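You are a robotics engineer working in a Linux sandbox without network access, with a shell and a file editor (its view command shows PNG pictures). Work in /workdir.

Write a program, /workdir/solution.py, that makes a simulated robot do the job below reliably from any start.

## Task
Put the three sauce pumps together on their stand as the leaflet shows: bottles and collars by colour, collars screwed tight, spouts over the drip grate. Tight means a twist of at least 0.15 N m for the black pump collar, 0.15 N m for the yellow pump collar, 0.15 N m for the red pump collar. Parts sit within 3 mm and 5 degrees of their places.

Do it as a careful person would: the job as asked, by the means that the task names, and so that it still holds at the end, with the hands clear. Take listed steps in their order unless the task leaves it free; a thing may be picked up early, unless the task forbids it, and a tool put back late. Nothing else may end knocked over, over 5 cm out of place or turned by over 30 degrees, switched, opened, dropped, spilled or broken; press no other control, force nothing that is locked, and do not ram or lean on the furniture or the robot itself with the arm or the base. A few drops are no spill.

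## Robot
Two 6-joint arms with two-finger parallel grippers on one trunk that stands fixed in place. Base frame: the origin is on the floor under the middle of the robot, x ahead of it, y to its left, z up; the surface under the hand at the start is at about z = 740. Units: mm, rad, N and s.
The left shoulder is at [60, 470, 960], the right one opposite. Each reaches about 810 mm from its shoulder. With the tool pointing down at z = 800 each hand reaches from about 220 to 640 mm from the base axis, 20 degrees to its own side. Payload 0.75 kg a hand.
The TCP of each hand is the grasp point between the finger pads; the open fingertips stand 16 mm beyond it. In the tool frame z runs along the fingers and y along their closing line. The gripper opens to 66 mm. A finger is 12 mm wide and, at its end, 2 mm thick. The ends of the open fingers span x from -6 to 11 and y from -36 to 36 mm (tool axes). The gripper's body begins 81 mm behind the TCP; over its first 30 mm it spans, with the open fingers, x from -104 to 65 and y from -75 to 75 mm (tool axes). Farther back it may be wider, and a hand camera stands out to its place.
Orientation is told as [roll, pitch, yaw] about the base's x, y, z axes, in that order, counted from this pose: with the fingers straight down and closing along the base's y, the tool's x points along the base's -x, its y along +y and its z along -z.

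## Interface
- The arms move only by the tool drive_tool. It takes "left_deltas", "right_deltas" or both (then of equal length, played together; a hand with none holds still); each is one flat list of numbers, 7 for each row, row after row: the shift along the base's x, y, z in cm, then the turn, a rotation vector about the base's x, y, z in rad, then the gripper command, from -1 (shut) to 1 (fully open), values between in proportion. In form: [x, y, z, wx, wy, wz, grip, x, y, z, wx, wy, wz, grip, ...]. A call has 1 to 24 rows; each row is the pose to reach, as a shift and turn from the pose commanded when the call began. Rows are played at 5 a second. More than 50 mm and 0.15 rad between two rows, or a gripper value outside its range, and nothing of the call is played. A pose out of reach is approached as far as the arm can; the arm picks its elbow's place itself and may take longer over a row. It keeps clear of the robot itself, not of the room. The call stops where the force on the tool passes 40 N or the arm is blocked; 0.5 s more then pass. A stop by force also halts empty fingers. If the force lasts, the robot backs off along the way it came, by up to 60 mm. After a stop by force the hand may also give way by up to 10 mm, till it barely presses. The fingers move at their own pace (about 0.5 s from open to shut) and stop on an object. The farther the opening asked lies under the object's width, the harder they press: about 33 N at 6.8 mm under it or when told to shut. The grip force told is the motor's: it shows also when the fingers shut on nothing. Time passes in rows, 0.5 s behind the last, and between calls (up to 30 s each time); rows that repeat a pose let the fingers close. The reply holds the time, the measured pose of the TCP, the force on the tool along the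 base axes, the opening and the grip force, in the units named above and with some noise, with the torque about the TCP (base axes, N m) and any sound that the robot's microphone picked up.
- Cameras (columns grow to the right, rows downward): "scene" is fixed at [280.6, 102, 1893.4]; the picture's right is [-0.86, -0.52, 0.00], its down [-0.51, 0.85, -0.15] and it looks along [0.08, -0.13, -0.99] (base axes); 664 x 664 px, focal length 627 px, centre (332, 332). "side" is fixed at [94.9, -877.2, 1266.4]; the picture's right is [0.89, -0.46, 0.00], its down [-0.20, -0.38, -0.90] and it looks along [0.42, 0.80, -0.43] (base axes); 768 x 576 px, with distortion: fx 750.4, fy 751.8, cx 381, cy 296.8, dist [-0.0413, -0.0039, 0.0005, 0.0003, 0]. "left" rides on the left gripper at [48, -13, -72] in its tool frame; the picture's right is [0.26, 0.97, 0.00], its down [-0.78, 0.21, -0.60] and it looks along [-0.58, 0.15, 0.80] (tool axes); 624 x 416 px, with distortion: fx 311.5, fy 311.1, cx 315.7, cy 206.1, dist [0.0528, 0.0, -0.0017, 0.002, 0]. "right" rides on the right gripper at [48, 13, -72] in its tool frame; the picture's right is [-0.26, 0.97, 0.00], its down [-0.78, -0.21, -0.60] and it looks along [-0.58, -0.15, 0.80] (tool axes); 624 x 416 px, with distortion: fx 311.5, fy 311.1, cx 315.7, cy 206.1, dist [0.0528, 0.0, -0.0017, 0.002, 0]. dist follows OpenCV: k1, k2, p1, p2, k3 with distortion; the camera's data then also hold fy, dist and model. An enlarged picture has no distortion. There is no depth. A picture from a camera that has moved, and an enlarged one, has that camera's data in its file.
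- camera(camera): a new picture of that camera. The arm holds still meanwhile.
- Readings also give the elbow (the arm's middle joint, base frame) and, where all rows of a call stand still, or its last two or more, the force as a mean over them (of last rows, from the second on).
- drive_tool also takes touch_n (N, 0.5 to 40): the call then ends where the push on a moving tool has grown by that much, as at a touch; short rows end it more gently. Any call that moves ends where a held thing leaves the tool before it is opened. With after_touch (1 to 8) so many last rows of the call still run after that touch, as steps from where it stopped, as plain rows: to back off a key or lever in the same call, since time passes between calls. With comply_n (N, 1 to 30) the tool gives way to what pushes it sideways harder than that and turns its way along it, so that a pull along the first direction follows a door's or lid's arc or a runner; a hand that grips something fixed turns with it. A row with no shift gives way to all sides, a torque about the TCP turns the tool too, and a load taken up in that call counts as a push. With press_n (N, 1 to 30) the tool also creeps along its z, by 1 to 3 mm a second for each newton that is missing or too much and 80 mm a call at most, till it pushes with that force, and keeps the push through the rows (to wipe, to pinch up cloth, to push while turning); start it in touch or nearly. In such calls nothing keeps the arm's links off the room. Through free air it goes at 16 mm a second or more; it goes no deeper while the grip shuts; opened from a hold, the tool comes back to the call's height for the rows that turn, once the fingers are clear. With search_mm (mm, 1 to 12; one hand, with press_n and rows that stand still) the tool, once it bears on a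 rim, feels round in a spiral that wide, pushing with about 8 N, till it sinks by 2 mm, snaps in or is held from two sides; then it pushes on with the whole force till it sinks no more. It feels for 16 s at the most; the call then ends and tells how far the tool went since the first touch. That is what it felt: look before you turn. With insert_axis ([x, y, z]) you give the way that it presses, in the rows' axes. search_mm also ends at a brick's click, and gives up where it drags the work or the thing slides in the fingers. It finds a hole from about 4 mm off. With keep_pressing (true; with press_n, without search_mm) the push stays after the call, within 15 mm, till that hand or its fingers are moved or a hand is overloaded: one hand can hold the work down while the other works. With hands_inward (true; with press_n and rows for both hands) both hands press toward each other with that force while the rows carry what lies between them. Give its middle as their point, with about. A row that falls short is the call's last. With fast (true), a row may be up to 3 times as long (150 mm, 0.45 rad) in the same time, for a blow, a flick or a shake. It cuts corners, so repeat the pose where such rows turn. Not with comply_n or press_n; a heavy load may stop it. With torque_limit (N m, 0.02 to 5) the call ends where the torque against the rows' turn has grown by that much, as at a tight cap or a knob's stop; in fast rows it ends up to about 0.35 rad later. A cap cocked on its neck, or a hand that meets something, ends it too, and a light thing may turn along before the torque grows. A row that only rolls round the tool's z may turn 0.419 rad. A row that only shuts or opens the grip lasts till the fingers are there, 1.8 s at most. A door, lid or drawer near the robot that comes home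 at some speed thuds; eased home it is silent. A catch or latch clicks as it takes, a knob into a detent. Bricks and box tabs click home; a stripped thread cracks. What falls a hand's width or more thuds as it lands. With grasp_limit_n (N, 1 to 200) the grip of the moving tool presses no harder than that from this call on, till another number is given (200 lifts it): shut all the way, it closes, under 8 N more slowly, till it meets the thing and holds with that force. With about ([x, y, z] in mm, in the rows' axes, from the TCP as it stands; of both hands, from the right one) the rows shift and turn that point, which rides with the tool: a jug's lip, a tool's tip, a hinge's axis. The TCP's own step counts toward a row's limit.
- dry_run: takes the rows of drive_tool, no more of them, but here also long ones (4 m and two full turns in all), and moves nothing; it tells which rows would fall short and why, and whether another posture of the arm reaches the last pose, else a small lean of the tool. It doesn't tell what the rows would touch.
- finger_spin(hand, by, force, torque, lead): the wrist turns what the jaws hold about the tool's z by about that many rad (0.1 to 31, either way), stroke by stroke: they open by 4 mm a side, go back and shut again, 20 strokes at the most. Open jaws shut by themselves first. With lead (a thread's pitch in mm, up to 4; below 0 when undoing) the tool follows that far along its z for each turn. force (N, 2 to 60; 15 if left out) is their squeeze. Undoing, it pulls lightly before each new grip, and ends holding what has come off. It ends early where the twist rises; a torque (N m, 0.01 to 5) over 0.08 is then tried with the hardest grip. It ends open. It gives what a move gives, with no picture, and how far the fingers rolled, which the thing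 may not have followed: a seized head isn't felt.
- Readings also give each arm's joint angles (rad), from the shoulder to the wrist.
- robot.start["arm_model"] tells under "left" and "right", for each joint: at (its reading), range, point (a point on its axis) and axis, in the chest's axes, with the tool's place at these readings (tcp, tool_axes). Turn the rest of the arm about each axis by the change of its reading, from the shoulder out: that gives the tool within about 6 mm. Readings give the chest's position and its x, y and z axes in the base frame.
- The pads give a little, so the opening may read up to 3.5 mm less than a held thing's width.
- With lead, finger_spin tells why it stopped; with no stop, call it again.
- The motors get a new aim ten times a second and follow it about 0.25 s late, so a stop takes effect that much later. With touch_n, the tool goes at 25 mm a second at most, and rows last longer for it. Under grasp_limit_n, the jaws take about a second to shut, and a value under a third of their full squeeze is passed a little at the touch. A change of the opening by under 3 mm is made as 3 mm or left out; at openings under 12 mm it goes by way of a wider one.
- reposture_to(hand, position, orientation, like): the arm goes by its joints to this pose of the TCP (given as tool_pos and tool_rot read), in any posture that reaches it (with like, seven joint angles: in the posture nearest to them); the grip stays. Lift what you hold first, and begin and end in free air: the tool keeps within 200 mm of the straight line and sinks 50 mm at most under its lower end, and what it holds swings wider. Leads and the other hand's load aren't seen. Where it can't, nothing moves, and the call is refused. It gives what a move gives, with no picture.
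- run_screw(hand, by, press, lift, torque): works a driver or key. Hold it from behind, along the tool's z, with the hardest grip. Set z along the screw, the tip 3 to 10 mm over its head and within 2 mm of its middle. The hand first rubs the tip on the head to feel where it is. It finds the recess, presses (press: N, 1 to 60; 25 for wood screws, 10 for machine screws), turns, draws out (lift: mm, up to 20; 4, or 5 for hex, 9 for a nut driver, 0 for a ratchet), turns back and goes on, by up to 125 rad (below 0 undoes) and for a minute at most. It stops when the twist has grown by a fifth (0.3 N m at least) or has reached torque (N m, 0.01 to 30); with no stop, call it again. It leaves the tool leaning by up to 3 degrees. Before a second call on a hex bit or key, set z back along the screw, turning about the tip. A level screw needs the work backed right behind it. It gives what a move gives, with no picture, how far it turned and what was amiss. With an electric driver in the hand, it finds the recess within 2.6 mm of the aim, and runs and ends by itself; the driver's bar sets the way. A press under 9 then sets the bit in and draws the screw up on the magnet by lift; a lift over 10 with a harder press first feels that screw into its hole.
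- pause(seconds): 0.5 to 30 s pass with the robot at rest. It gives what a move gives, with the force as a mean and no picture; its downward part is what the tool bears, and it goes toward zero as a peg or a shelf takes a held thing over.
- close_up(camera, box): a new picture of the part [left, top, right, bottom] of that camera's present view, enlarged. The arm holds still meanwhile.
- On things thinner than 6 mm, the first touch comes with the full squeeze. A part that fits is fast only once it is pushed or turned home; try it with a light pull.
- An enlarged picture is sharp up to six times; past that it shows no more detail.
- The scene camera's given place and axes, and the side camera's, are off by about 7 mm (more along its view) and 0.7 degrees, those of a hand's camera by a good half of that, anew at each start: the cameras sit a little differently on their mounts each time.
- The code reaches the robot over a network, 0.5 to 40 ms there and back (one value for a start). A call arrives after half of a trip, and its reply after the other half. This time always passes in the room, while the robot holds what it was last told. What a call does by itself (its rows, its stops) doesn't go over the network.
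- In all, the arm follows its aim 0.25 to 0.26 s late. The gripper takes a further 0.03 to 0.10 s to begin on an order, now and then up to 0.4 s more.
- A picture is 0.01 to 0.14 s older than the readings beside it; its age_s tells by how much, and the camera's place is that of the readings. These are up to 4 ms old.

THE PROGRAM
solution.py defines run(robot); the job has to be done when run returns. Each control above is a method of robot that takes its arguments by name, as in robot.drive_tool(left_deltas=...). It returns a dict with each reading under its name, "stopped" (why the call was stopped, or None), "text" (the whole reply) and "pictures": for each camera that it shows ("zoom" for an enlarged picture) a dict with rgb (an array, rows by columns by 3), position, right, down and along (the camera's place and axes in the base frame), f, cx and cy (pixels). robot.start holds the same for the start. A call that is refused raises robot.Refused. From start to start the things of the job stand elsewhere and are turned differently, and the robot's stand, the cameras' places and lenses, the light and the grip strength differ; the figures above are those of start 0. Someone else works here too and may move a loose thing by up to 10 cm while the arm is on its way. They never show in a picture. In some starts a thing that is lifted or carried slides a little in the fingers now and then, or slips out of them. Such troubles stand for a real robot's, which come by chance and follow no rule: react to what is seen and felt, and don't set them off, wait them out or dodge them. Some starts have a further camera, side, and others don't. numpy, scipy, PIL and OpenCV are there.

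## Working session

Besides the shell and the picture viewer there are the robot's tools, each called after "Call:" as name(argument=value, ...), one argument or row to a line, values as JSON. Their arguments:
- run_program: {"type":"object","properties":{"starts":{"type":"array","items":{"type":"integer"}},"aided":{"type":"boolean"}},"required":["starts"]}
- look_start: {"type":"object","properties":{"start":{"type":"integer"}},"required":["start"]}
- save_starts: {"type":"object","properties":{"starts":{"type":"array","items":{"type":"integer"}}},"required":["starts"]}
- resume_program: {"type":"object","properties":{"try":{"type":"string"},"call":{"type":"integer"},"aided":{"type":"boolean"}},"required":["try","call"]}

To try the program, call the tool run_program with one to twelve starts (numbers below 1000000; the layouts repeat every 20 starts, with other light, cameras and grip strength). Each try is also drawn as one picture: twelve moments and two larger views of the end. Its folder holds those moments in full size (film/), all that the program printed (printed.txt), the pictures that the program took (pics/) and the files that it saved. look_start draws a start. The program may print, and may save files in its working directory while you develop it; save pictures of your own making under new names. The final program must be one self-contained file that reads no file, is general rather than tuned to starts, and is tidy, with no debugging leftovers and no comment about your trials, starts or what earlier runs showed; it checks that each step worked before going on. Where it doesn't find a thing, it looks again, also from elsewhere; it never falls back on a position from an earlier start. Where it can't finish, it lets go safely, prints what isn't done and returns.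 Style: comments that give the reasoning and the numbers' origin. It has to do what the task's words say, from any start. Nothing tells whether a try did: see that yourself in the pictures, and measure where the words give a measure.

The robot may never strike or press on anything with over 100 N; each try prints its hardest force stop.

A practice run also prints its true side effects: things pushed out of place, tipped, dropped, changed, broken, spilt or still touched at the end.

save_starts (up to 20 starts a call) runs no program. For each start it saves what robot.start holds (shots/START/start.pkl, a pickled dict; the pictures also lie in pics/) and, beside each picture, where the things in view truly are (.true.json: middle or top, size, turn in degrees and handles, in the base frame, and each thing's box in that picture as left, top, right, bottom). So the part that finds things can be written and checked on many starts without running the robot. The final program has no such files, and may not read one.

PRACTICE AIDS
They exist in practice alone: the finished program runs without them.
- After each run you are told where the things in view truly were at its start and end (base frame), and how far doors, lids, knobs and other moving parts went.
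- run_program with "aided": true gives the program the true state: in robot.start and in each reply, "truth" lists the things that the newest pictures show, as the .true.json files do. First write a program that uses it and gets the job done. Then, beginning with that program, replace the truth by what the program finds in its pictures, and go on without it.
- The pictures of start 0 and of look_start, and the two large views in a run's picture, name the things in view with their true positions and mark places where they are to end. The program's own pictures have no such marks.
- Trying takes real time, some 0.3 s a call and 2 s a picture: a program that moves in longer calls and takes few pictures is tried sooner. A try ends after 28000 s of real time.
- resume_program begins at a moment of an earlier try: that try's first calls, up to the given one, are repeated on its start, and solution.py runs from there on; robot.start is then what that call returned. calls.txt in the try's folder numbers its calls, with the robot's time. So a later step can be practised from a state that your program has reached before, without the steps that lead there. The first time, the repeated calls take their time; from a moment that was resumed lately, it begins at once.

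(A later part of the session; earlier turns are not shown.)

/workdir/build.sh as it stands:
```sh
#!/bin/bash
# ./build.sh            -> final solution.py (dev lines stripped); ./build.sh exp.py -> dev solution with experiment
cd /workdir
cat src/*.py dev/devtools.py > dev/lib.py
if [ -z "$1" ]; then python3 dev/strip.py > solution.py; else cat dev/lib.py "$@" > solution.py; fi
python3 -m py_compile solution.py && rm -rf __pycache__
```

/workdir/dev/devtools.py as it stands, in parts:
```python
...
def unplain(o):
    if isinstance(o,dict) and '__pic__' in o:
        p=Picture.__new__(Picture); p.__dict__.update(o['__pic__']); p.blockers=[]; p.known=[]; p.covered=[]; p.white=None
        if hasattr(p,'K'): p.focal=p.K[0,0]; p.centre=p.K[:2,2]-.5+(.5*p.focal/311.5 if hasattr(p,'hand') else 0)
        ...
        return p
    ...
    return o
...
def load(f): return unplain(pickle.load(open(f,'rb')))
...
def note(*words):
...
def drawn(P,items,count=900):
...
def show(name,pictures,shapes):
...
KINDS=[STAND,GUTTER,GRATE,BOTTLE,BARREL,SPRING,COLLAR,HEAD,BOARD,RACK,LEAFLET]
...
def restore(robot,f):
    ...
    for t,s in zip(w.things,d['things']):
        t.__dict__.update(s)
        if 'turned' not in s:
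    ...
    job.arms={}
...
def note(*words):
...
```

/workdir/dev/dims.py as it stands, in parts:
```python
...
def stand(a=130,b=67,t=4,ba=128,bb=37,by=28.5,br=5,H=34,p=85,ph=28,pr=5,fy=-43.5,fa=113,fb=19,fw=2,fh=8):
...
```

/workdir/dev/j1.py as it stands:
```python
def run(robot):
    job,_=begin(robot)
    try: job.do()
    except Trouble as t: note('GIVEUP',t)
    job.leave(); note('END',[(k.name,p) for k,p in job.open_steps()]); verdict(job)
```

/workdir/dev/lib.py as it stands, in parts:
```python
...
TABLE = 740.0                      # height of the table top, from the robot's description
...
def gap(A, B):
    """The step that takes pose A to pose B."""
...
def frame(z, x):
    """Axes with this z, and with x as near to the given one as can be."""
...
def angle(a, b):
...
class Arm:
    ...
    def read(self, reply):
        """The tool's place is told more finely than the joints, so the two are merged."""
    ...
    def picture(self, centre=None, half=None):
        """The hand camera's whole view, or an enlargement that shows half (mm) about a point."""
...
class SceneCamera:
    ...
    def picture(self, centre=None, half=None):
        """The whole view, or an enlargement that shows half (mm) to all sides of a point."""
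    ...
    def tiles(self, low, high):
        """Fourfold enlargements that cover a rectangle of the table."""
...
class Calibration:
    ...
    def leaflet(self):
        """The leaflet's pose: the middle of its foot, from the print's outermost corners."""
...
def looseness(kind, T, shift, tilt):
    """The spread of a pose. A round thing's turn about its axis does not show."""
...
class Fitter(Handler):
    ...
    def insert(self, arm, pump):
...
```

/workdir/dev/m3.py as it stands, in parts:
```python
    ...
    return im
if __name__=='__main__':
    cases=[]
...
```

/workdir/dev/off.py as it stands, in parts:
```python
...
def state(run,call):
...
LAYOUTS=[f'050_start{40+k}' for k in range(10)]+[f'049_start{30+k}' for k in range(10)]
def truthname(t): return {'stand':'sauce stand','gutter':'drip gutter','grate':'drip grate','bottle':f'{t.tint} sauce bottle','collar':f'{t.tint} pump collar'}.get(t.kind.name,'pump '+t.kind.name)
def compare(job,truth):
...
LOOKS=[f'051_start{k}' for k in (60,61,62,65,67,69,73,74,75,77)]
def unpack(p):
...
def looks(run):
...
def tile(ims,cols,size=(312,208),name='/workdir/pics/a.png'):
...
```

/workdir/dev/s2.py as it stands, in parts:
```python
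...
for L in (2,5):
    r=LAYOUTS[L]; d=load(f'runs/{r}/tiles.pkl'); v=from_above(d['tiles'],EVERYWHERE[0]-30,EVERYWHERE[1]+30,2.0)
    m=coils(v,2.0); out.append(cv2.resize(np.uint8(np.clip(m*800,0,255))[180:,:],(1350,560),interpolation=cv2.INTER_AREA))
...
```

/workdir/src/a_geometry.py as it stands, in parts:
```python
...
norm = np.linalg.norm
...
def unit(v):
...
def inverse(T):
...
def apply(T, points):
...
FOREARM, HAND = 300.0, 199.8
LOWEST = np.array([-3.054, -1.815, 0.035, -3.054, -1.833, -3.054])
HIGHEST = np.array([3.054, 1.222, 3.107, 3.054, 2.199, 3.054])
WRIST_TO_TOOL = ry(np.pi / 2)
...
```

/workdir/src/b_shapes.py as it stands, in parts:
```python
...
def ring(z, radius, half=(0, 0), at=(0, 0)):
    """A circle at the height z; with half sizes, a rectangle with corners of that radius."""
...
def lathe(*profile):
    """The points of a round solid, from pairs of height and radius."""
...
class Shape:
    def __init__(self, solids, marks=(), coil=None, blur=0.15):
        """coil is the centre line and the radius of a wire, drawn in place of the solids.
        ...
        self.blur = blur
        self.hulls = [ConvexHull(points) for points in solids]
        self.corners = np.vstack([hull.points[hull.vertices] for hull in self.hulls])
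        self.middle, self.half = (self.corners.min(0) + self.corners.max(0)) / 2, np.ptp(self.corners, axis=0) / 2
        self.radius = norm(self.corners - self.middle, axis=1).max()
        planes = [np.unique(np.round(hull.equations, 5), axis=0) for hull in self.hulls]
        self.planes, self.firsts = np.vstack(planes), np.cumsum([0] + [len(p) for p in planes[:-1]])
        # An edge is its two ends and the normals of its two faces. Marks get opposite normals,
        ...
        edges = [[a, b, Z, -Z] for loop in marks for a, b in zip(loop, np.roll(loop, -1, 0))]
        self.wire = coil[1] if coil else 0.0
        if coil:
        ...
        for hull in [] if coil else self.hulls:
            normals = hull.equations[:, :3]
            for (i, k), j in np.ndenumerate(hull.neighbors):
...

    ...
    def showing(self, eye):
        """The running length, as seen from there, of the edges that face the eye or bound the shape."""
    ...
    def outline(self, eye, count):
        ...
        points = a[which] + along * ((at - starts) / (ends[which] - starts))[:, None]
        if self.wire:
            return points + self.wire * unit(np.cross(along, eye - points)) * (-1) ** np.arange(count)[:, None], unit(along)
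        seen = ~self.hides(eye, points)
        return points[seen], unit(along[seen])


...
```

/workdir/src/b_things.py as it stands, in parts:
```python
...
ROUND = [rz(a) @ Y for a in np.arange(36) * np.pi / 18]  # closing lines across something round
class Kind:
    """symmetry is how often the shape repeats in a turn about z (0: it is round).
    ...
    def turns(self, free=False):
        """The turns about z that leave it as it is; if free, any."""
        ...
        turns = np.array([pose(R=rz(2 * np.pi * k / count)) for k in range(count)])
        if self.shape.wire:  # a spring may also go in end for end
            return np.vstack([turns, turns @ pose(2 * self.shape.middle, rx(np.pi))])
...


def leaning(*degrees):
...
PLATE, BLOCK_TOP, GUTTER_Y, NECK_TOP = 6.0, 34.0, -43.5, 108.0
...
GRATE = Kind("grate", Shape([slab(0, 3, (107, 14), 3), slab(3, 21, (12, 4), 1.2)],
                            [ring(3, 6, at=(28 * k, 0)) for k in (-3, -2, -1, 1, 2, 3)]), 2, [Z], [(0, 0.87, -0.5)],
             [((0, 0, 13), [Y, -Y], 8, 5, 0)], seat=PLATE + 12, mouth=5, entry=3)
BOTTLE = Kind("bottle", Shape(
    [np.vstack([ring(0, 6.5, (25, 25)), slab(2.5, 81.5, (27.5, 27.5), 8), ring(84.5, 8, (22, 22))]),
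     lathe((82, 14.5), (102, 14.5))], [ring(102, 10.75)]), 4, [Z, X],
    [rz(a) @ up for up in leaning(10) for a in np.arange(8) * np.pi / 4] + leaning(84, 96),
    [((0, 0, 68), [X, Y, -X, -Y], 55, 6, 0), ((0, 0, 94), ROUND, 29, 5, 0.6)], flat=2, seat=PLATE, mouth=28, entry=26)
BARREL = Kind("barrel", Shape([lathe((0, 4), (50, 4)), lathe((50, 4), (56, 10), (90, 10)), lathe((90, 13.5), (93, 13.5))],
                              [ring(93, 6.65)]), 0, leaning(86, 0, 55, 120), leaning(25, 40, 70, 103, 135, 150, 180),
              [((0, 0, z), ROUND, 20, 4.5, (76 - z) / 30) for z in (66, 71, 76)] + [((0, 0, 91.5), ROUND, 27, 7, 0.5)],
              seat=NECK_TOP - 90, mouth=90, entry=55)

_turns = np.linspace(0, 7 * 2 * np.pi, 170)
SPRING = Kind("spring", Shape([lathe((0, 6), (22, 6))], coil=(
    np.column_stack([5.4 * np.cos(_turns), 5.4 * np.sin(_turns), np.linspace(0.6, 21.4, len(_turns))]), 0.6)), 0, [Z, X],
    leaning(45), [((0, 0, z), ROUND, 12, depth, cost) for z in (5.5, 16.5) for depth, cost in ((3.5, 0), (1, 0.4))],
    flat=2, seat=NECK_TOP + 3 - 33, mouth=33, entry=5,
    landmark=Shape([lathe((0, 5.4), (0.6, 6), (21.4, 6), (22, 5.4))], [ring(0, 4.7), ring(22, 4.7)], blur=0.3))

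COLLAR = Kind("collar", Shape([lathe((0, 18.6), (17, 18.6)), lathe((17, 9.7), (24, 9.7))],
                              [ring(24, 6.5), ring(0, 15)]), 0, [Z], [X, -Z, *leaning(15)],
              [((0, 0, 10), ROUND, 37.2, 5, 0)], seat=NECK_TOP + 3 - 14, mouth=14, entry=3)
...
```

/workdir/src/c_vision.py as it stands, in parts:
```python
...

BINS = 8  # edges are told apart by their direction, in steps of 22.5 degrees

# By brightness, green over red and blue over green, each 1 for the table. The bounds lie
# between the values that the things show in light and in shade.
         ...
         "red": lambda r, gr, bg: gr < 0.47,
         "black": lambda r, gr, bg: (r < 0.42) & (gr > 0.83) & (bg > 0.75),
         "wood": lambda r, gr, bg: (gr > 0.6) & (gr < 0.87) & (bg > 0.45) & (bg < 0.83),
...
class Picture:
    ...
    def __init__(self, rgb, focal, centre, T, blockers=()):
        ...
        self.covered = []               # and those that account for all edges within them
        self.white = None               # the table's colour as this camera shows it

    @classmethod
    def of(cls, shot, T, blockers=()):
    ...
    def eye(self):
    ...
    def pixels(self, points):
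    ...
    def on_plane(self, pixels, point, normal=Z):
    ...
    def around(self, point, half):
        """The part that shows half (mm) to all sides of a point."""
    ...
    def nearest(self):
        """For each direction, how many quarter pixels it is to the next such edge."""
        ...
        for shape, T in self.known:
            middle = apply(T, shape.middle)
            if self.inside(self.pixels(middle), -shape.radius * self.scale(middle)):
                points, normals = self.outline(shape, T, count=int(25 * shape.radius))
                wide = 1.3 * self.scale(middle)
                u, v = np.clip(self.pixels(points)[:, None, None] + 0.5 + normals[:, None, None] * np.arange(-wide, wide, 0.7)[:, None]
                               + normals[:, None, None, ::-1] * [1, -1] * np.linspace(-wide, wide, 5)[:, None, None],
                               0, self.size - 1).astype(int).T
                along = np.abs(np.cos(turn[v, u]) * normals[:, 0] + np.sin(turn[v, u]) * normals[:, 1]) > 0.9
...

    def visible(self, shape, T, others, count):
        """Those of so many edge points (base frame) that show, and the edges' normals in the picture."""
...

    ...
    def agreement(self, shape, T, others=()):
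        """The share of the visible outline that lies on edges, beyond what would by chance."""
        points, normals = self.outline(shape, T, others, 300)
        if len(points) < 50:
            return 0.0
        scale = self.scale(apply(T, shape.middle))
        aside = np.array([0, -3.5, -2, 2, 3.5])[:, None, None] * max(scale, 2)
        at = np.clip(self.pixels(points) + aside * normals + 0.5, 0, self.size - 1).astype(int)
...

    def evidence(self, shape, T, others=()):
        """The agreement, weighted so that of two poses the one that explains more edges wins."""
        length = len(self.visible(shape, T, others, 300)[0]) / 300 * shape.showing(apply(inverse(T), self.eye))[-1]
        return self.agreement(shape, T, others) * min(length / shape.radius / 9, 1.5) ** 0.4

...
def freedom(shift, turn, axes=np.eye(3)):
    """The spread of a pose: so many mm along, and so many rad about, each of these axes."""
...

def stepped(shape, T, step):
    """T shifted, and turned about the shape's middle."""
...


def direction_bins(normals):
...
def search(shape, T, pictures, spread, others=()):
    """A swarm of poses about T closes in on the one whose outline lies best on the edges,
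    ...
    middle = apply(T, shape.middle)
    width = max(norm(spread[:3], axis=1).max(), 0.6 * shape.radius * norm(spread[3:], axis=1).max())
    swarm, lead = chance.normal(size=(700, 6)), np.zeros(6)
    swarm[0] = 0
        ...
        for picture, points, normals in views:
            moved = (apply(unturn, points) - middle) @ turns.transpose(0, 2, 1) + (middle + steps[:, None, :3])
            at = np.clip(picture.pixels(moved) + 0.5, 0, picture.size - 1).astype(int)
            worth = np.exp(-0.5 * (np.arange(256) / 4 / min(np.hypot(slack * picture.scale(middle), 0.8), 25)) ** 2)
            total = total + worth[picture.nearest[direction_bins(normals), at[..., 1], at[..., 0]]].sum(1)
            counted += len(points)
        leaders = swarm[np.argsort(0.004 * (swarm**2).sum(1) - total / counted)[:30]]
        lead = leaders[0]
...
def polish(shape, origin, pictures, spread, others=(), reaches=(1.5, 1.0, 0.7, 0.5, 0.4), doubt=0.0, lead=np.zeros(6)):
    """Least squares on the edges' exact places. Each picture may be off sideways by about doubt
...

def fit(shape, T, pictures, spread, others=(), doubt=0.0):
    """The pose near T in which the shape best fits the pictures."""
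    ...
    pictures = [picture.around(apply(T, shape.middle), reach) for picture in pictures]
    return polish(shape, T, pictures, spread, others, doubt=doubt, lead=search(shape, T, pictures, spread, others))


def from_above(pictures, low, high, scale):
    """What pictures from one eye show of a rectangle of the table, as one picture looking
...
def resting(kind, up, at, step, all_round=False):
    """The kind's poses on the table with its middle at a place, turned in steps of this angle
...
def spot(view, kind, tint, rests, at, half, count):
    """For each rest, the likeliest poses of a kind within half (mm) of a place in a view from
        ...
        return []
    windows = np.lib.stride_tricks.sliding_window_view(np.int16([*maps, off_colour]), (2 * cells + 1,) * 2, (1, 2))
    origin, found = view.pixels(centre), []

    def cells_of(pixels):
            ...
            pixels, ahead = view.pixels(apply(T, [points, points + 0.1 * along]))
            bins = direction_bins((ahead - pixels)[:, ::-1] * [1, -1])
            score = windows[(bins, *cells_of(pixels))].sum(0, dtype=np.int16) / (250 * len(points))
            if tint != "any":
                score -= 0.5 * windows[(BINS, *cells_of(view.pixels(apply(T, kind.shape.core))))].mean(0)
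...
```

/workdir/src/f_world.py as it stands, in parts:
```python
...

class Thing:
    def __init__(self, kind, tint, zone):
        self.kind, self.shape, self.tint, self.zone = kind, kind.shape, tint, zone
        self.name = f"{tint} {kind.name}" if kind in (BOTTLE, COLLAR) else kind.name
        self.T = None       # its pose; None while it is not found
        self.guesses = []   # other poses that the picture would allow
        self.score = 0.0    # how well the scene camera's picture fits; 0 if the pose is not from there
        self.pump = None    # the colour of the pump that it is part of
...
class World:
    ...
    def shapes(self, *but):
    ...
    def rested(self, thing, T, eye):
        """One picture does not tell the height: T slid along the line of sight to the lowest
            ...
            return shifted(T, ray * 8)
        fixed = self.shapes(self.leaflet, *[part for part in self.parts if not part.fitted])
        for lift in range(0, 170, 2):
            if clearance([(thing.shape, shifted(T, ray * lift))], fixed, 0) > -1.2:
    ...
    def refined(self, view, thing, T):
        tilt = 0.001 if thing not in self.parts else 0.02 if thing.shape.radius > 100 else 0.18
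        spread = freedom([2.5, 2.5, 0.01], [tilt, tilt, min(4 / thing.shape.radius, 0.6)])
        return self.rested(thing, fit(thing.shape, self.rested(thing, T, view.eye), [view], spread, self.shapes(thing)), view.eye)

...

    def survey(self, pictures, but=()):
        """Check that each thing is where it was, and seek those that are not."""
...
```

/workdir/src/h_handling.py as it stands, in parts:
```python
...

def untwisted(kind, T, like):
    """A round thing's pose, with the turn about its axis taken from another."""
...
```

View /workdir/pics/a.png

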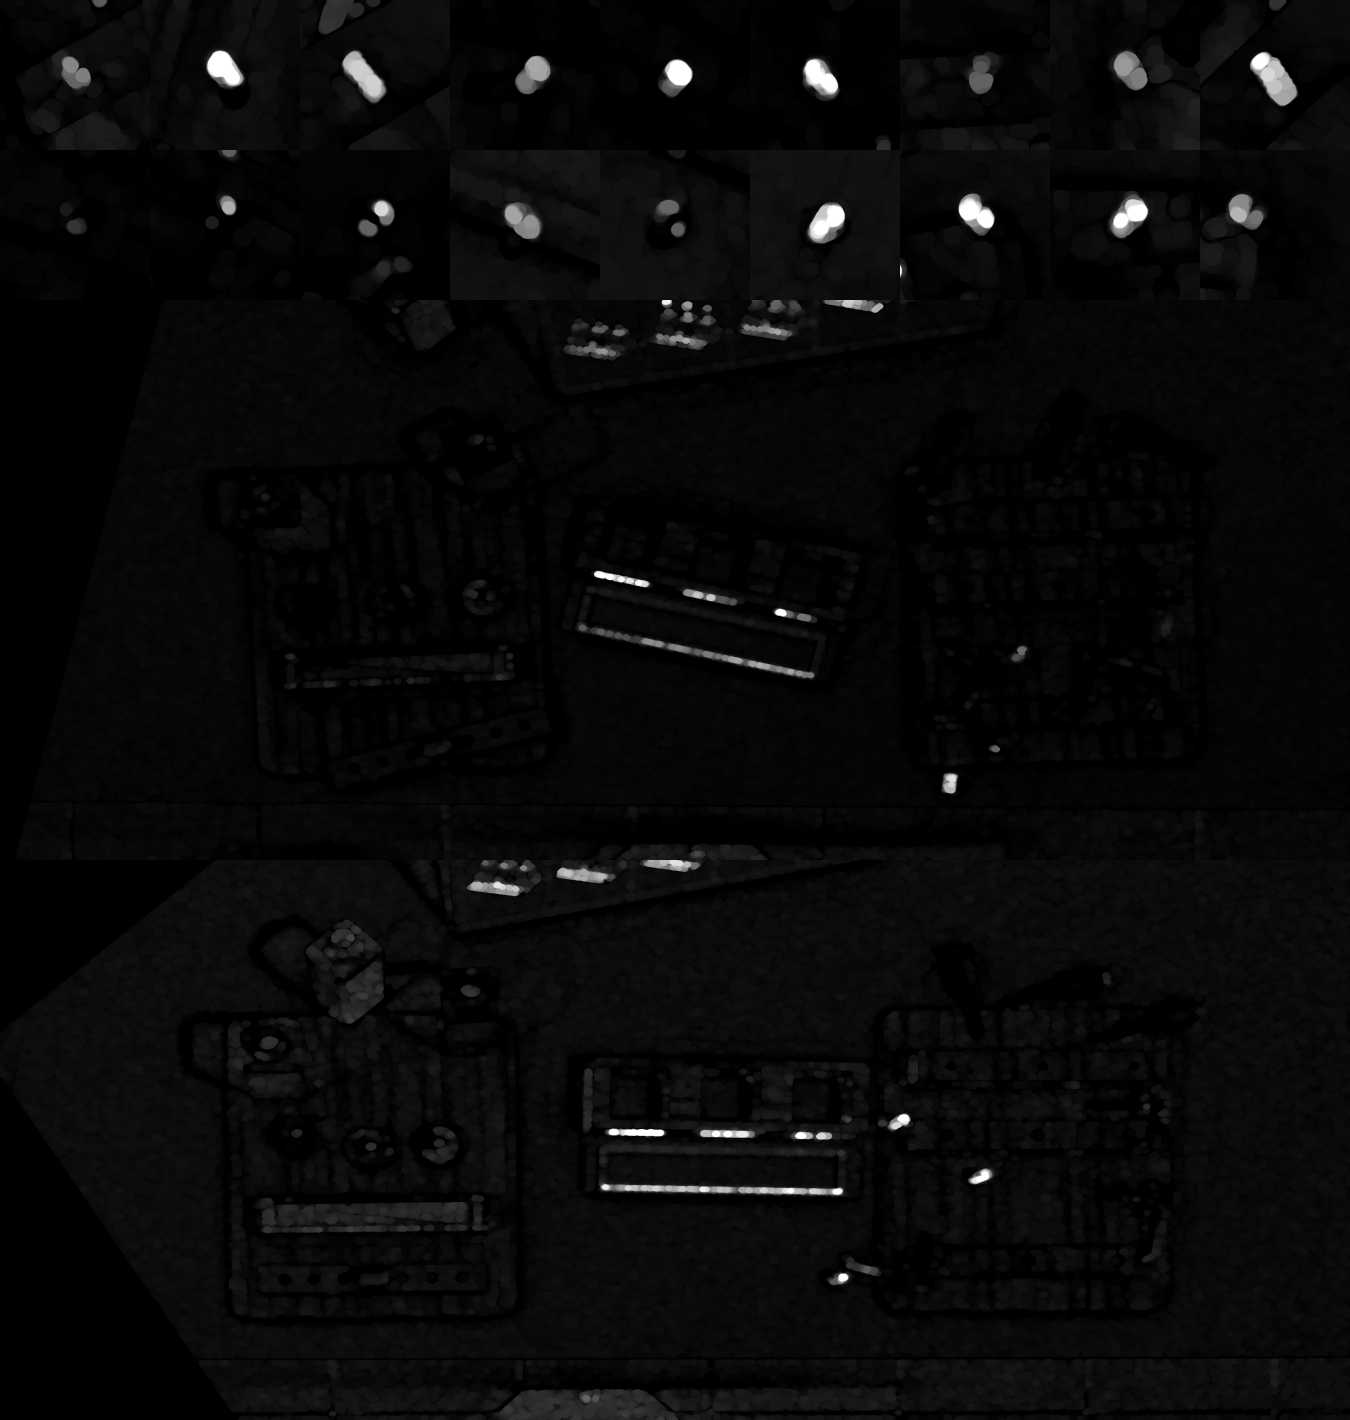

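```bash
cd /workdir && cp -r src old/src_ctx9 && cat > dev/ed.py <<'E'
def sub(f,a,b):
    f='/workdir/src/'+f; s=open(f).read(); assert s.count(a)==1,(f,s.count(a),a); open(f,'w').write(s.replace(a,b))
def between(f,a,b,new):
    "replace from the start of a up to (not including) b"
    f='/workdir/src/'+f; s=open(f).read(); assert s.count(a)==1,(f,s.count(a),a); i=s.index(a); j=s.index(b,i+1) if b else len(s); open(f,'w').write(s[:i]+new+s[j:])
E
python3 - <<'E'
import sys; sys.path.insert(0,'dev')
from ed import *
sub('a_geometry.py','''LOWEST = np.array([-3.054, -1.815, 0.035, -3.054, -1.833, -3.054])
HIGHEST = np.array([3.054, 1.222, 3.107, 3.054, 2.199, 3.054])''','''# The waist could turn farther, but past 1.95 rad the arm would meet the mast behind it.
LOWEST = np.array([-1.85, -1.815, 0.035, -3.054, -1.833, -3.054])
HIGHEST = np.array([1.85, 1.222, 3.107, 3.054, 2.199, 3.054])''')
between('b_shapes.py','    def __init__(self, solids, marks=(), coil=None','        self.hulls =','''    def __init__(self, solids, marks=(), blur=0.15, ribbed=False):
        """blur is how far (mm) highlights and rounded edges move the outline in a picture.
        A ribbed shape stands for a coil, which has no clean outline and is known by its stripes."""
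        self.blur, self.ribbed = blur, ribbed
''')
between('b_shapes.py','        self.wire = coil[1]','            normals = hull.equations','''        for hull in self.hulls:
''')
sub('b_shapes.py','''        if self.wire:
            return points + self.wire * unit(np.cross(along, eye - points)) * (-1) ** np.arange(count)[:, None], unit(along)
''','')
sub('b_shapes.py','''        self.radius = norm(self.corners - self.middle, axis=1).max()
''','''        self.radius = norm(self.corners - self.middle, axis=1).max()
        self.levers = np.array([norm(np.cross(self.corners - self.middle, axis), axis=1).max() for axis in np.eye(3)])
''')
sub('b_things.py','if self.shape.wire:','if self.shape.ribbed:')
between('b_things.py','_turns = np.linspace','COLLAR = Kind','''SPRING = Kind("spring", Shape([lathe((0, 4.5), (0.5, 5.5), (1.5, 6), (20.5, 6), (21.5, 5.5), (22, 4.5))], ribbed=True), 0, [Z, X],
              leaning(45), [((0, 0, z), ROUND, 12, depth, cost) for z in (5.5, 16.5) for depth, cost in ((3.5, 0), (1, 0.4))],
              flat=2, seat=NECK_TOP + 3 - 33, mouth=33, entry=5,
              landmark=Shape([lathe((0, 5.4), (0.6, 6), (21.4, 6), (22, 5.4))], [ring(0, 4.7), ring(22, 4.7)], blur=0.3))

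''')
sub('c_vision.py','''        self.white = None               # the table's colour as this camera shows it
''','''        self.white = None               # the table's colour as this camera shows it
        self.stripes = {}               # by scale, where it shows fine stripes
''')
sub('c_vision.py','''    def visible(self, shape, T, others, count):''','''    def striped(self, point):
        """From 0 to 1, where there are stripes as fine as a coil's at that distance: closing them
        over and opening them up, both by the coil's pitch of 3 mm, give different pictures."""
        pitch = int(3 * self.scale(point)) | 1
        if pitch not in self.stripes:
            level = cv2.GaussianBlur(np.log(self.rgb.astype(np.float32) + 25), (0, 0), max(pitch / 20, 0.6))
            disc = cv2.getStructuringElement(cv2.MORPH_ELLIPSE, (pitch, pitch))
            depth = (cv2.morphologyEx(level, cv2.MORPH_CLOSE, disc) - cv2.morphologyEx(level, cv2.MORPH_OPEN, disc)).mean(2)
            grain = np.median(depth[::3, ::3])
            self.stripes[pitch] = cv2.GaussianBlur(np.clip((depth - 1.5 * grain) / (0.06 + grain), 0, 1), (0, 0), pitch / 5)
        return self.stripes[pitch]

    def at(self, layer, points):
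        u, v = np.moveaxis(np.clip(self.pixels(points) + 0.5, 0, self.size - 1).astype(int), -1, 0)
        return layer[v, u]

    def visible(self, shape, T, others, count):''')
sub('c_vision.py','''        if len(points) < 50:
            return 0.0
        scale = self.scale(apply(T, shape.middle))
''','''        middle = apply(T, shape.middle)
        if len(points) < 50:
            return 0.0
        if shape.ribbed:
            return self.at(self.striped(middle), middle + (points - middle) * PROBES[0, :, None, None]).mean(1) @ PROBES[1]
        scale = self.scale(middle)
''')
sub('c_vision.py','''        """The share of the visible outline that lies on edges, beyond what would by chance."""''','''        """The share of the visible outline that lies on edges, beyond what would by chance;
        for a coil, how much more striped it is within than around."""''')
sub('c_vision.py','''        length = len(self.visible(shape, T, others, 300)[0]) / 300 * shape.showing(apply(inverse(T), self.eye))[-1]
        return self.agreement(shape, T, others) * min(length / shape.radius / 9, 1.5) ** 0.4''','''        length = len(self.visible(shape, T, others, 300)[0]) / 300 * shape.showing(apply(inverse(T), self.eye))[-1]
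        return self.agreement(shape, T, others) * min(length / shape.radius / (5 if shape.ribbed else 9), 1.5) ** 0.4''')
sub('c_vision.py','''BINS = 8  # edges are told apart by their direction, in steps of 22.5 degrees
''','''BINS = 8  # edges are told apart by their direction, in steps of 22.5 degrees
PROBES = np.array([[0.3, 0.6, 0.85, 1.35], [0.2, 0.3, 0.5, -1.0]])  # sizes of a coil's outline, and what stripes count there
''')
sub('c_vision.py','''    width = max(norm(spread[:3], axis=1).max(), 0.6 * shape.radius * norm(spread[3:], axis=1).max())
''','''    width = max(norm(spread[:3], axis=1).max(), 0.6 * (norm(T[:3, :3].T @ spread[3:], axis=1) * shape.levers).max())
''')
sub('c_vision.py','''            moved = (apply(unturn, points) - middle) @ turns.transpose(0, 2, 1) + (middle + steps[:, None, :3])
            at = np.clip(picture.pixels(moved) + 0.5, 0, picture.size - 1).astype(int)
            worth = np.exp(-0.5 * (np.arange(256) / 4 / min(np.hypot(slack * picture.scale(middle), 0.8), 25)) ** 2)
            total = total + worth[picture.nearest[direction_bins(normals), at[..., 1], at[..., 0]]].sum(1)
            counted += len(points)
''','''            rim, middles = (apply(unturn, points) - middle) @ turns.transpose(0, 2, 1), middle + steps[:, None, :3]
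            if shape.ribbed:
                total = total + sum(3 * weight * picture.at(picture.striped(middle), middles + size * rim[:, ::3]).sum(1)
                                    for size, weight in PROBES.T)
            else:
                at = np.clip(picture.pixels(middles + rim) + 0.5, 0, picture.size - 1).astype(int)
                worth = np.exp(-0.5 * (np.arange(256) / 4 / min(np.hypot(slack * picture.scale(middle), 0.8), 25)) ** 2)
                total = total + worth[picture.nearest[direction_bins(normals), at[..., 1], at[..., 0]]].sum(1)
            counted += len(points)
''')
sub('c_vision.py','''    return polish(shape, T, pictures, spread, others, doubt=doubt, lead=search(shape, T, pictures, spread, others))
''','''    lead = search(shape, T, pictures, spread, others)
    return stepped(shape, T, spread @ lead) if shape.ribbed else polish(shape, T, pictures, spread, others, lead=lead)
''')
sub('c_vision.py','def fit(shape, T, pictures, spread, others=(), doubt=0.0):','def fit(shape, T, pictures, spread, others=()):')
sub('c_vision.py','''    windows = np.lib.stride_tricks.sliding_window_view(np.int16([*maps, off_colour]), (2 * cells + 1,) * 2, (1, 2))
''','''    if kind.shape.ribbed:
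        maps = [250 * part.striped(centre)[v[:, None], u]]
    windows = np.lib.stride_tricks.sliding_window_view(np.int16([*maps, off_colour]), (2 * cells + 1,) * 2, (1, 2))
''')
sub('c_vision.py','''            bins = direction_bins((ahead - pixels)[:, ::-1] * [1, -1])
            score = windows[(bins, *cells_of(pixels))].sum(0, dtype=np.int16) / (250 * len(points))
''','''            if kind.shape.ribbed:
                middle = view.pixels(apply(T, kind.shape.middle))
                score = sum(weight * windows[(0, *cells_of(middle + size * (pixels - middle)))].mean(0) for size, weight in PROBES.T) / 250
            else:
                bins = direction_bins((ahead - pixels)[:, ::-1] * [1, -1])
                score = windows[(bins, *cells_of(pixels))].sum(0, dtype=np.int16) / (250 * len(points))
''')
sub('c_vision.py','''"black": lambda r, gr, bg: (r < 0.42) & (gr > 0.83) & (bg > 0.75),''','''"black": lambda r, gr, bg: (r < BLACKLIMIT) & (gr > 0.83) & (bg > 0.75),''')
sub('c_vision.py','BINS = 8','BLACKLIMIT = 0.42\nBINS = 8')
sub('c_vision.py','''def stepped(shape, T, step):''','''def looseness(kind, T, shift, swing, most=0.2):
    """The spread of a thing's pose: so many mm of shift, and about each of its axes a turn that
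    moves its far corners by swing (mm). A round thing's turn about its own axis does not show."""
    spread = freedom(shift, 0)
    spread[3:, 3:] = T[:3, :3] * np.minimum(swing / kind.shape.levers, most) * [1, 1, bool(kind.symmetry)]
    return spread


def stepped(shape, T, step):''')
between('f_world.py','        tilt = 0.001 if thing not in self.parts','        return self.rested(thing, fit(','''        spread = freedom([2.5, 2.5, 0.01], [0.001, 0.001, 4 / thing.shape.radius])
        if thing in self.parts:
            spread = looseness(thing.kind, T, [2.5, 2.5, 0.01], 4 if thing.shape.radius > 100 else 7)
''')
E
cat > dev/s3.py <<'E'
from off import *
import multiprocessing as mp, time
def one(L):
    r=LAYOUTS[L]; job,_=state(r,999); d=load(f'runs/{r}/tiles.pkl'); w0=job.world
    w=job.world=World(job.scene,w0.leaflet.T); t0=time.process_time(); w.survey(d['tiles'])
    pickle.dump([(t.T,t.guesses,t.score) for t in w.things],open(f'/tmp/surv{L}.pkl','wb'))
    return f"{L} {time.process_time()-t0:.0f}s {compare(job,d['truth'])} low {[(t.name,round(float(t.score),2)) for t in w.parts if t.score<0.35]} spr {[round(float(t.score),2) for t in w.parts[-3:]]}"
if __name__=='__main__':
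    lib.BLACKLIMIT=float(sys.argv[1])
    with mp.Pool(2) as p:
        for s in p.imap(one,[int(a) for a in sys.argv[2:]] or range(20)): print(s.replace('.0,',',').replace('.0]',']'),flush=True)
E
sed -i "s/p.blockers=\[\]; p.known=\[\]/p.blockers=[]; p.stripes={}; p.known=[]/" dev/devtools.py; ./build.sh dev/j1.py && time python3 dev/s3.py 0.8
```

```text
0 35s [('spring', [-7, -6, -1], 24, 0, 0.86)] low [] spr [0.96, 0.88, 0.86]
1 48s [('black bottle', 'lost'), ('barrel', [3, 7, -11], 108, 91, 0.52), ('spring', [7, 5, 1], 62, 0, 0.88)] low [('black bottle', 0.0)] spr [0.88, 0.87, 0.83]
2 44s [('spring', [3, 4, -1], 40, 0, 0.83), ('spring', [3, 5, -0], 46, 0, 0.83)] low [] spr [0.97, 0.83, 0.83]
3 73s [('head', 'lost'), ('spring', [4, 9, -1], 27, 0, 0.68)] low [('black bottle', 0.34), ('head', 0.31), ('head', 0.0)] spr [0.79, 0.73, 0.68]
4 39s [('gutter', [-2, 15, -8], 15, 0, 0.45), ('head', [3, 6, -9], 83, 81, 0.38), ('head', [6, 6, -16], 72, 81, 0.37), ('spring', [2, 10, -1], 36, 0, 0.77), ('spring', [2, 8, -1], 29, 0, 0.72)] low [('black bottle', 0.3)] spr [0.77, 0.72, 0.69]
5 43s [('gutter', [-6, -0, -7], 175, 0, 0.48), ('yellow bottle', [-11, 1, 8], 0, 0, 0.55), ('head', [-12, -10, -14], 45, 81, 0.29), ('spring', [-7, 2, -0], 49, 0, 0.87)] low [('head', 0.29)] spr [0.89, 0.87, 0.78]
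6 34s [('barrel', [1, 10, -9], 103, 94, 0.47), ('spring', [0, 5, -1], 22, 0, 0.89), ('spring', [-3, 6, 0], 52, 0, 0.81)] low [('black bottle', 0.33)] spr [0.89, 0.79, 0.81]
7 38s [('barrel', [-11, -7, -18], 108, 84, 0.5), ('head', [-13, -5, -11], 99, 74, 0.48), ('spring', [-12, -4, -1], 30, 0, 0.74)] low [] spr [0.79, 0.78, 0.74]
8 35s [('gutter', [12, -3, -9], 6, 0, 0.52), ('head', [8, -11, -25], 70, 81, 0.45), ('spring', [6, -2, -1], 31, 0, 0.79), ('spring', [5, -1, 0], 51, 0, 0.74)] low [] spr [0.79, 0.74, 0.72]
9 36s [('barrel', [1, 1, -8], 73, 84, 0.5), ('spring', [-5, 2, -0], 45, 0, 0.87), ('spring', [-3, 4, -8], 89, 90, 0.85)] low [('black bottle', 0.33)] spr [0.87, 0.85, 0.78]
10 38s [('gutter', [-2, 18, -19], 9, 0, 0.41), ('spring', [-8, -2, 1], 60, 0, 0.87), ('spring', [-8, -3, -0], 42, 0, 0.85)] low [] spr [0.87, 0.85, 0.84]
11 34s [('spring', [-1, 0, -0], 45, 0, 0.78)] low [] spr [0.81, 0.78, 0.67]
12 34s [('spring', [-2, -2, 0], 50, 0, 0.72)] low [] spr [0.88, 0.85, 0.72]
13 52s [('gutter', [1, -1, -8], 7, 0, 0.46), ('head', [9, -24, -47], 89, 34, 0.36), ('spring', [-1, 3, 3], 74, 0, 0.87), ('spring', [-1, 1, -2], 44, 0, 0.71)] low [('black bottle', 0.33)] spr [0.87, 0.85, 0.71]
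14 49s [('spring', [-8, 2, -2], 74, 90, 0.85)] low [('head', 0.34), ('head', 0.27)] spr [0.85, 0.8, 0.67]
15 35s [('spring', [-3, 2, -11], 12, 0, 0.68)] low [] spr [0.87, 0.82, 0.68]
16 34s [('spring', [-2, 4, 1], 61, 0, 0.97), ('spring', [-2, 3, 0], 54, 0, 0.86), ('spring', [-3, 5, 2], 70, 0, 0.84)] low [('black bottle', 0.34)] spr [0.97, 0.86, 0.84]
17 60s [('head', [-0, -16, -20], 38, 52, 0.32), ('spring', [2, 0, 3], 75, 0, 0.9), ('spring', [2, -0, 2], 69, 0, 0.9), ('spring', [5, -5, -10], 47, 0, 0.73)] low [('head', 0.34), ('head', 0.32)] spr [0.9, 0.9, 0.73]
18 38s [('gutter', [-1, 4, -19], 10, 0, 0.47), ('spring', [-1, 1, -5], 77, 0, 0.62)] low [('yellow bottle', 0.33)] spr [0.71, 0.67, 0.62]
19 34s [('gutter', [1, -1, -8], 5, 0, 0.53), ('barrel', [2, -5, -10], 103, 89, 0.54), ('spring', [2, -2, -1], 14, 0, 0.89), ('spring', [3, -2, -1], 33, 0, 0.54)] low [] spr [0.89, 0.89, 0.54]
real	7m2.031s
user	13m50.119s
sys	0m5.046s
```

```bash
cd /workdir && python3 - <<'E'
import sys; sys.path.insert(0,'dev')
from ed import *
sub('c_vision.py','BLACKLIMIT = 0.42\n','')
sub('c_vision.py','''"black": lambda r, gr, bg: (r < BLACKLIMIT) & (gr > 0.83) & (bg > 0.75),''','''"black": lambda r, gr, bg: (r < 0.42) & (gr > 0.83) & (bg > 0.75),
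         "dull": lambda r, gr, bg: (r < 0.85) & (gr > 0.83) & (bg > 0.75),  # black that mirrors the lamp''')
between('f_world.py','        spread = freedom([2.5, 2.5, 0.01], [0.001','        return self.rested(thing, fit(','''        tilt = 0.001 if thing not in self.parts else 0.02 if thing.shape.radius > 100 else 0.18
        spread = freedom([2.5, 2.5, 0.01], [tilt, tilt, min(4 / thing.shape.radius, 0.6)])
''')
sub('f_world.py','''    def __init__(self, kind, tint, zone):
        self.kind, self.shape, self.tint, self.zone = kind, kind.shape, tint, zone
        self.name = f"{tint} {kind.name}" if kind in (BOTTLE, COLLAR) else kind.name
''','''    def __init__(self, kind, tint, zone):
        self.kind, self.shape, self.zone = kind, kind.shape, zone
        self.colour = tint if kind in (BOTTLE, COLLAR) else None  # the pump that it is made for
        self.tint = "dull" if (kind, tint) == (COLLAR, "black") else tint
        self.name = f"{tint} {kind.name}" if self.colour else kind.name
''')
sub('i_fitting.py','''not part.fitted
                 and (kind not in (BOTTLE, COLLAR) or part.tint == pump)]''','''not part.fitted and part.colour in (None, pump)]''')
sub('b_things.py','''2, [Z], [(0, 0.87, -0.5)],''','''2, [Z], [(0, 0.87, -0.5), (0, 0.42, 0.9)],''')
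between('h_handling.py','def looseness(','def untwisted','')
sub('f_world.py','''    def survey(self, pictures, but=()):''','''    def identify(self, thing, pictures, others):
        """How well, and in which pose, a loose thing fits close pictures from different sides. The
        scene camera's guesses come first; if none fits well, it is sought in each picture anew."""
        kind, shape, middle, fits = thing.kind, thing.shape, thing.middle, []

        def trial(guess, eye):
            # A guess is least sure along the line of sight that it comes from.
            spread = looseness(kind, guess, 0, 4 if shape.radius > 100 else 6, 0.3)
            spread[:3, :3] = frame(apply(guess, shape.middle) - eye, X) * [3.5, 3.5, 6]
            T = fit(shape, guess, pictures, spread, others)
            T = fit(shape, T, pictures, looseness(kind, T, 1.5, 2.5), others) if norm(gap(guess, T) * [1, 1, 1, 30, 30, 30]) > 8 else T
            scores = [picture.evidence(shape, T, others) for picture in pictures]
            fits.append(((np.mean(scores) + min(scores)) / 2, T))
            return fits[-1][0] > ENOUGH

        flat = [self.rested(thing, T, self.scene.whole.eye) for T in resting(kind, Z, middle[:2], 7)] * (not kind.symmetry and kind.flat > 0 and kind is not BARREL)
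        if not any(trial(guess, self.scene.whole.eye) for guess in flat + thing.guesses):
            for picture in pictures:
                place = picture.on_plane(picture.pixels(middle), Z * (TABLE + 15))[:2]
                view = from_above([picture], place - shape.radius - 70, place + shape.radius + 70, 2.0 if shape.radius < 60 else 1.0)
                ways = sorted(spot(view, kind, "any", [*kind.rests, *kind.odd_rests], place, 30, 1), key=lambda way: -way[0])
                if any(trial(self.rested(thing, T, picture.eye), picture.eye) for _, T in ways[:6]):
                    break
        note("  identify", np.array([f[0] for f in fits]))
        return max(fits, key=lambda f: f[0])

    def survey(self, pictures, but=()):''')
sub('f_world.py','class Thing:','ENOUGH = 0.5\n\n\nclass Thing:')
E
sed -i "s/f'{t.tint} sauce bottle'/f'{t.colour} sauce bottle'/; s/f'{t.tint} pump collar'/f'{t.colour} pump collar'/" dev/off.py
sed -i "s/        t.__dict__.update(s)/        t.__dict__.update({k:v for k,v in s.items() if k!='tint'})/" dev/devtools.py
cat > dev/s4.py <<'E'
from off import *
import multiprocessing as mp, time
def one(r):
    job,d=looks(r); w=job.world; out=[]; ims=[]
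    S=d['truth'][0]; off=np.subtract(S['centre'],w.stand.middle)*[1,1,0]
    for l in d['looks']:
        t=w.parts[l['k']]; pics=[unpack(p) for p in l['pics']]
        if len(sys.argv)>1 and t.kind.name not in sys.argv[1:]: continue
        keep=t.T,t.guesses
        if l['true'] and l['T'] is not t.T and norm((l['T']-t.T)[:3,3])>1: t.T,t.guesses=l['T'],[l['T']]
        logs=[]; lib.note=lambda *a: logs.append(a)
        t0=time.process_time(); s,T=w.identify(t,pics,w.shapes(t)); dt=time.process_time()-t0
        t.T,t.guesses=keep
        mid=apply(T,t.shape.middle); c=[i for i in d['truth'] if i['name']==truthname(t)]
        i=min(c,key=lambda i:norm(np.subtract(i['centre'],mid))); e=np.subtract(i['centre'],mid)-off; tilt=np.degrees(angle(T[:3,2],Z)); tt=i['tilt']
        if t.kind is SPRING: tilt,tt=min(tilt,180-tilt),min(tt,180-tt)
        bad=abs(e[2])>4.5 or abs(tilt-tt)>5 or norm(e[:2])>9
        out.append((r[-2:],t.name,l['true'],round(float(s),2),bad,np.round(e).astype(int).tolist(),round(tilt),tt,len(logs[0][1]),round(dt,1)))
        pickle.dump(T,open(f'/tmp/id{r[-2:]}_{l["k"]}_{int(l["true"])}.pkl','wb'))
        if bad or s<0.35:
            for P in pics:
                im=drawn(P,[(t.shape,T)],2500); cv2.putText(im,f'{r[-2:]} {t.name} {s:.2f}',(5,40),0,1.3,(255,255,255),3); ims.append(im)
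    return out,ims
if __name__=='__main__':
    rows=[];ims=[]
    with mp.Pool(2) as p:
        for o,i in p.imap(one,LOOKS): rows+=o; ims+=i
    for k in KINDS[1:8]:
        rr=[x for x in rows if x[1].endswith(k.name) and x[2]]
        if rr: print(k.name,len(rr),'scores',np.percentile([x[3] for x in rr],[0,10,50,90]),'trials',np.mean([x[8] for x in rr]).round(1),'s',np.mean([x[9] for x in rr]).round(1),'dz',np.percentile([x[5][2] for x in rr],[10,50,90]))
    for x in rows:
        if x[4] or x[3]<0.35 or not x[2]: print(x)
    if ims: tile(ims[:36],6,(260,173))
E
./build.sh dev/j1.py && time python3 dev/s4.py
```

```text
gutter 10 scores [0.49 0.5  0.55 0.58] trials 2.2 s 0.3 dz [-2.2  0.   1.2]
grate 10 scores [0.55 0.56 0.64 0.72] trials 1.0 s 0.1 dz [-2.5  0.   1. ]
bottle 30 scores [0.35 0.41 0.52 0.59] trials 7.2 s 1.1 dz [-0.1  1.   2.2]
barrel 30 scores [0.32 0.5  0.57 0.61] trials 2.7 s 0.4 dz [-3.1 -1.   2. ]
spring 30 scores [0.69 0.73 0.82 0.9 ] trials 1.0 s 0.2 dz [-3.   0.   2.1]
collar 10 scores [0.44 0.51 0.66 0.78] trials 2.0 s 0.3 dz [-0.1  1.   1.2]
head 29 scores [0.17 0.31 0.44 0.5 ] trials 14.4 s 3.2 dz [-2.  0.  4.]
('60', 'gutter', True, 0.49, np.True_, [5, 3, 0], 7, 0, 7, 1.0)
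('60', 'grate', True, 0.58, np.True_, [2, 2, -7], 2, 0, 1, 0.2)
('60', 'head', True, 0.47, np.True_, [-2, 3, 7], 80, 81, 16, 3.9)
('60', 'head', True, 0.29, np.False_, [-1, 1, 0], 70, 71, 17, 3.9)
('60', 'spring', True, 0.91, np.True_, [-1, 2, 1], 69, 90, 1, 0.3)
('62', 'spring', True, 0.98, np.True_, [-1, -1, 0], 72, 90, 1, 0.3)
('65', 'head', True, 0.28, np.False_, [-1, 2, 2], 81, 81, 18, 4.3)
('65', 'spring', True, 0.72, np.True_, [-1, 2, 0], 7, 0, 1, 0.2)
('67', 'spring', True, 0.82, np.True_, [-1, 3, 0], 5, 0, 1, 0.2)
('69', 'barrel', True, 0.32, np.False_, [1, 4, 2], 78, 79, 16, 2.7)
('73', 'head', False, 0.49, np.False_, [-1, -2, 4], 35, 34, 18, 4.1)
('73', 'head', True, 0.17, np.True_, [3, -37, -44], 91, 34, 13, 3.2)
('73', 'spring', True, 0.75, np.True_, [1, -2, -6], 17, 0, 1, 0.3)
('74', 'head', True, 0.31, np.False_, [4, -2, 3], 6, 2, 17, 3.8)
('74', 'head', True, 0.46, np.True_, [5, -2, 5], 85, 86, 18, 4.2)
('74', 'spring', True, 0.82, np.True_, [2, -3, 1], 6, 0, 1, 0.3)
('74', 'spring', True, 0.8, np.True_, [1, -4, 7], 49, 90, 1, 0.3)
('75', 'barrel', False, 0.2, np.True_, [96, -79, -76], 148, 90, 16, 3.1)
('77', 'black bottle', True, 0.53, np.True_, [-2, -2, 5], 12, 10, 1, 0.1)
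('77', 'black collar', True, 0.44, np.True_, [0, 0, 1], 5, 0, 11, 1.4)
('77', 'spring', True, 0.81, np.True_, [1, 0, -9], 6, 0, 1, 0.2)
real	1m28.241s
user	2m46.042s
sys	0m0.698s
```

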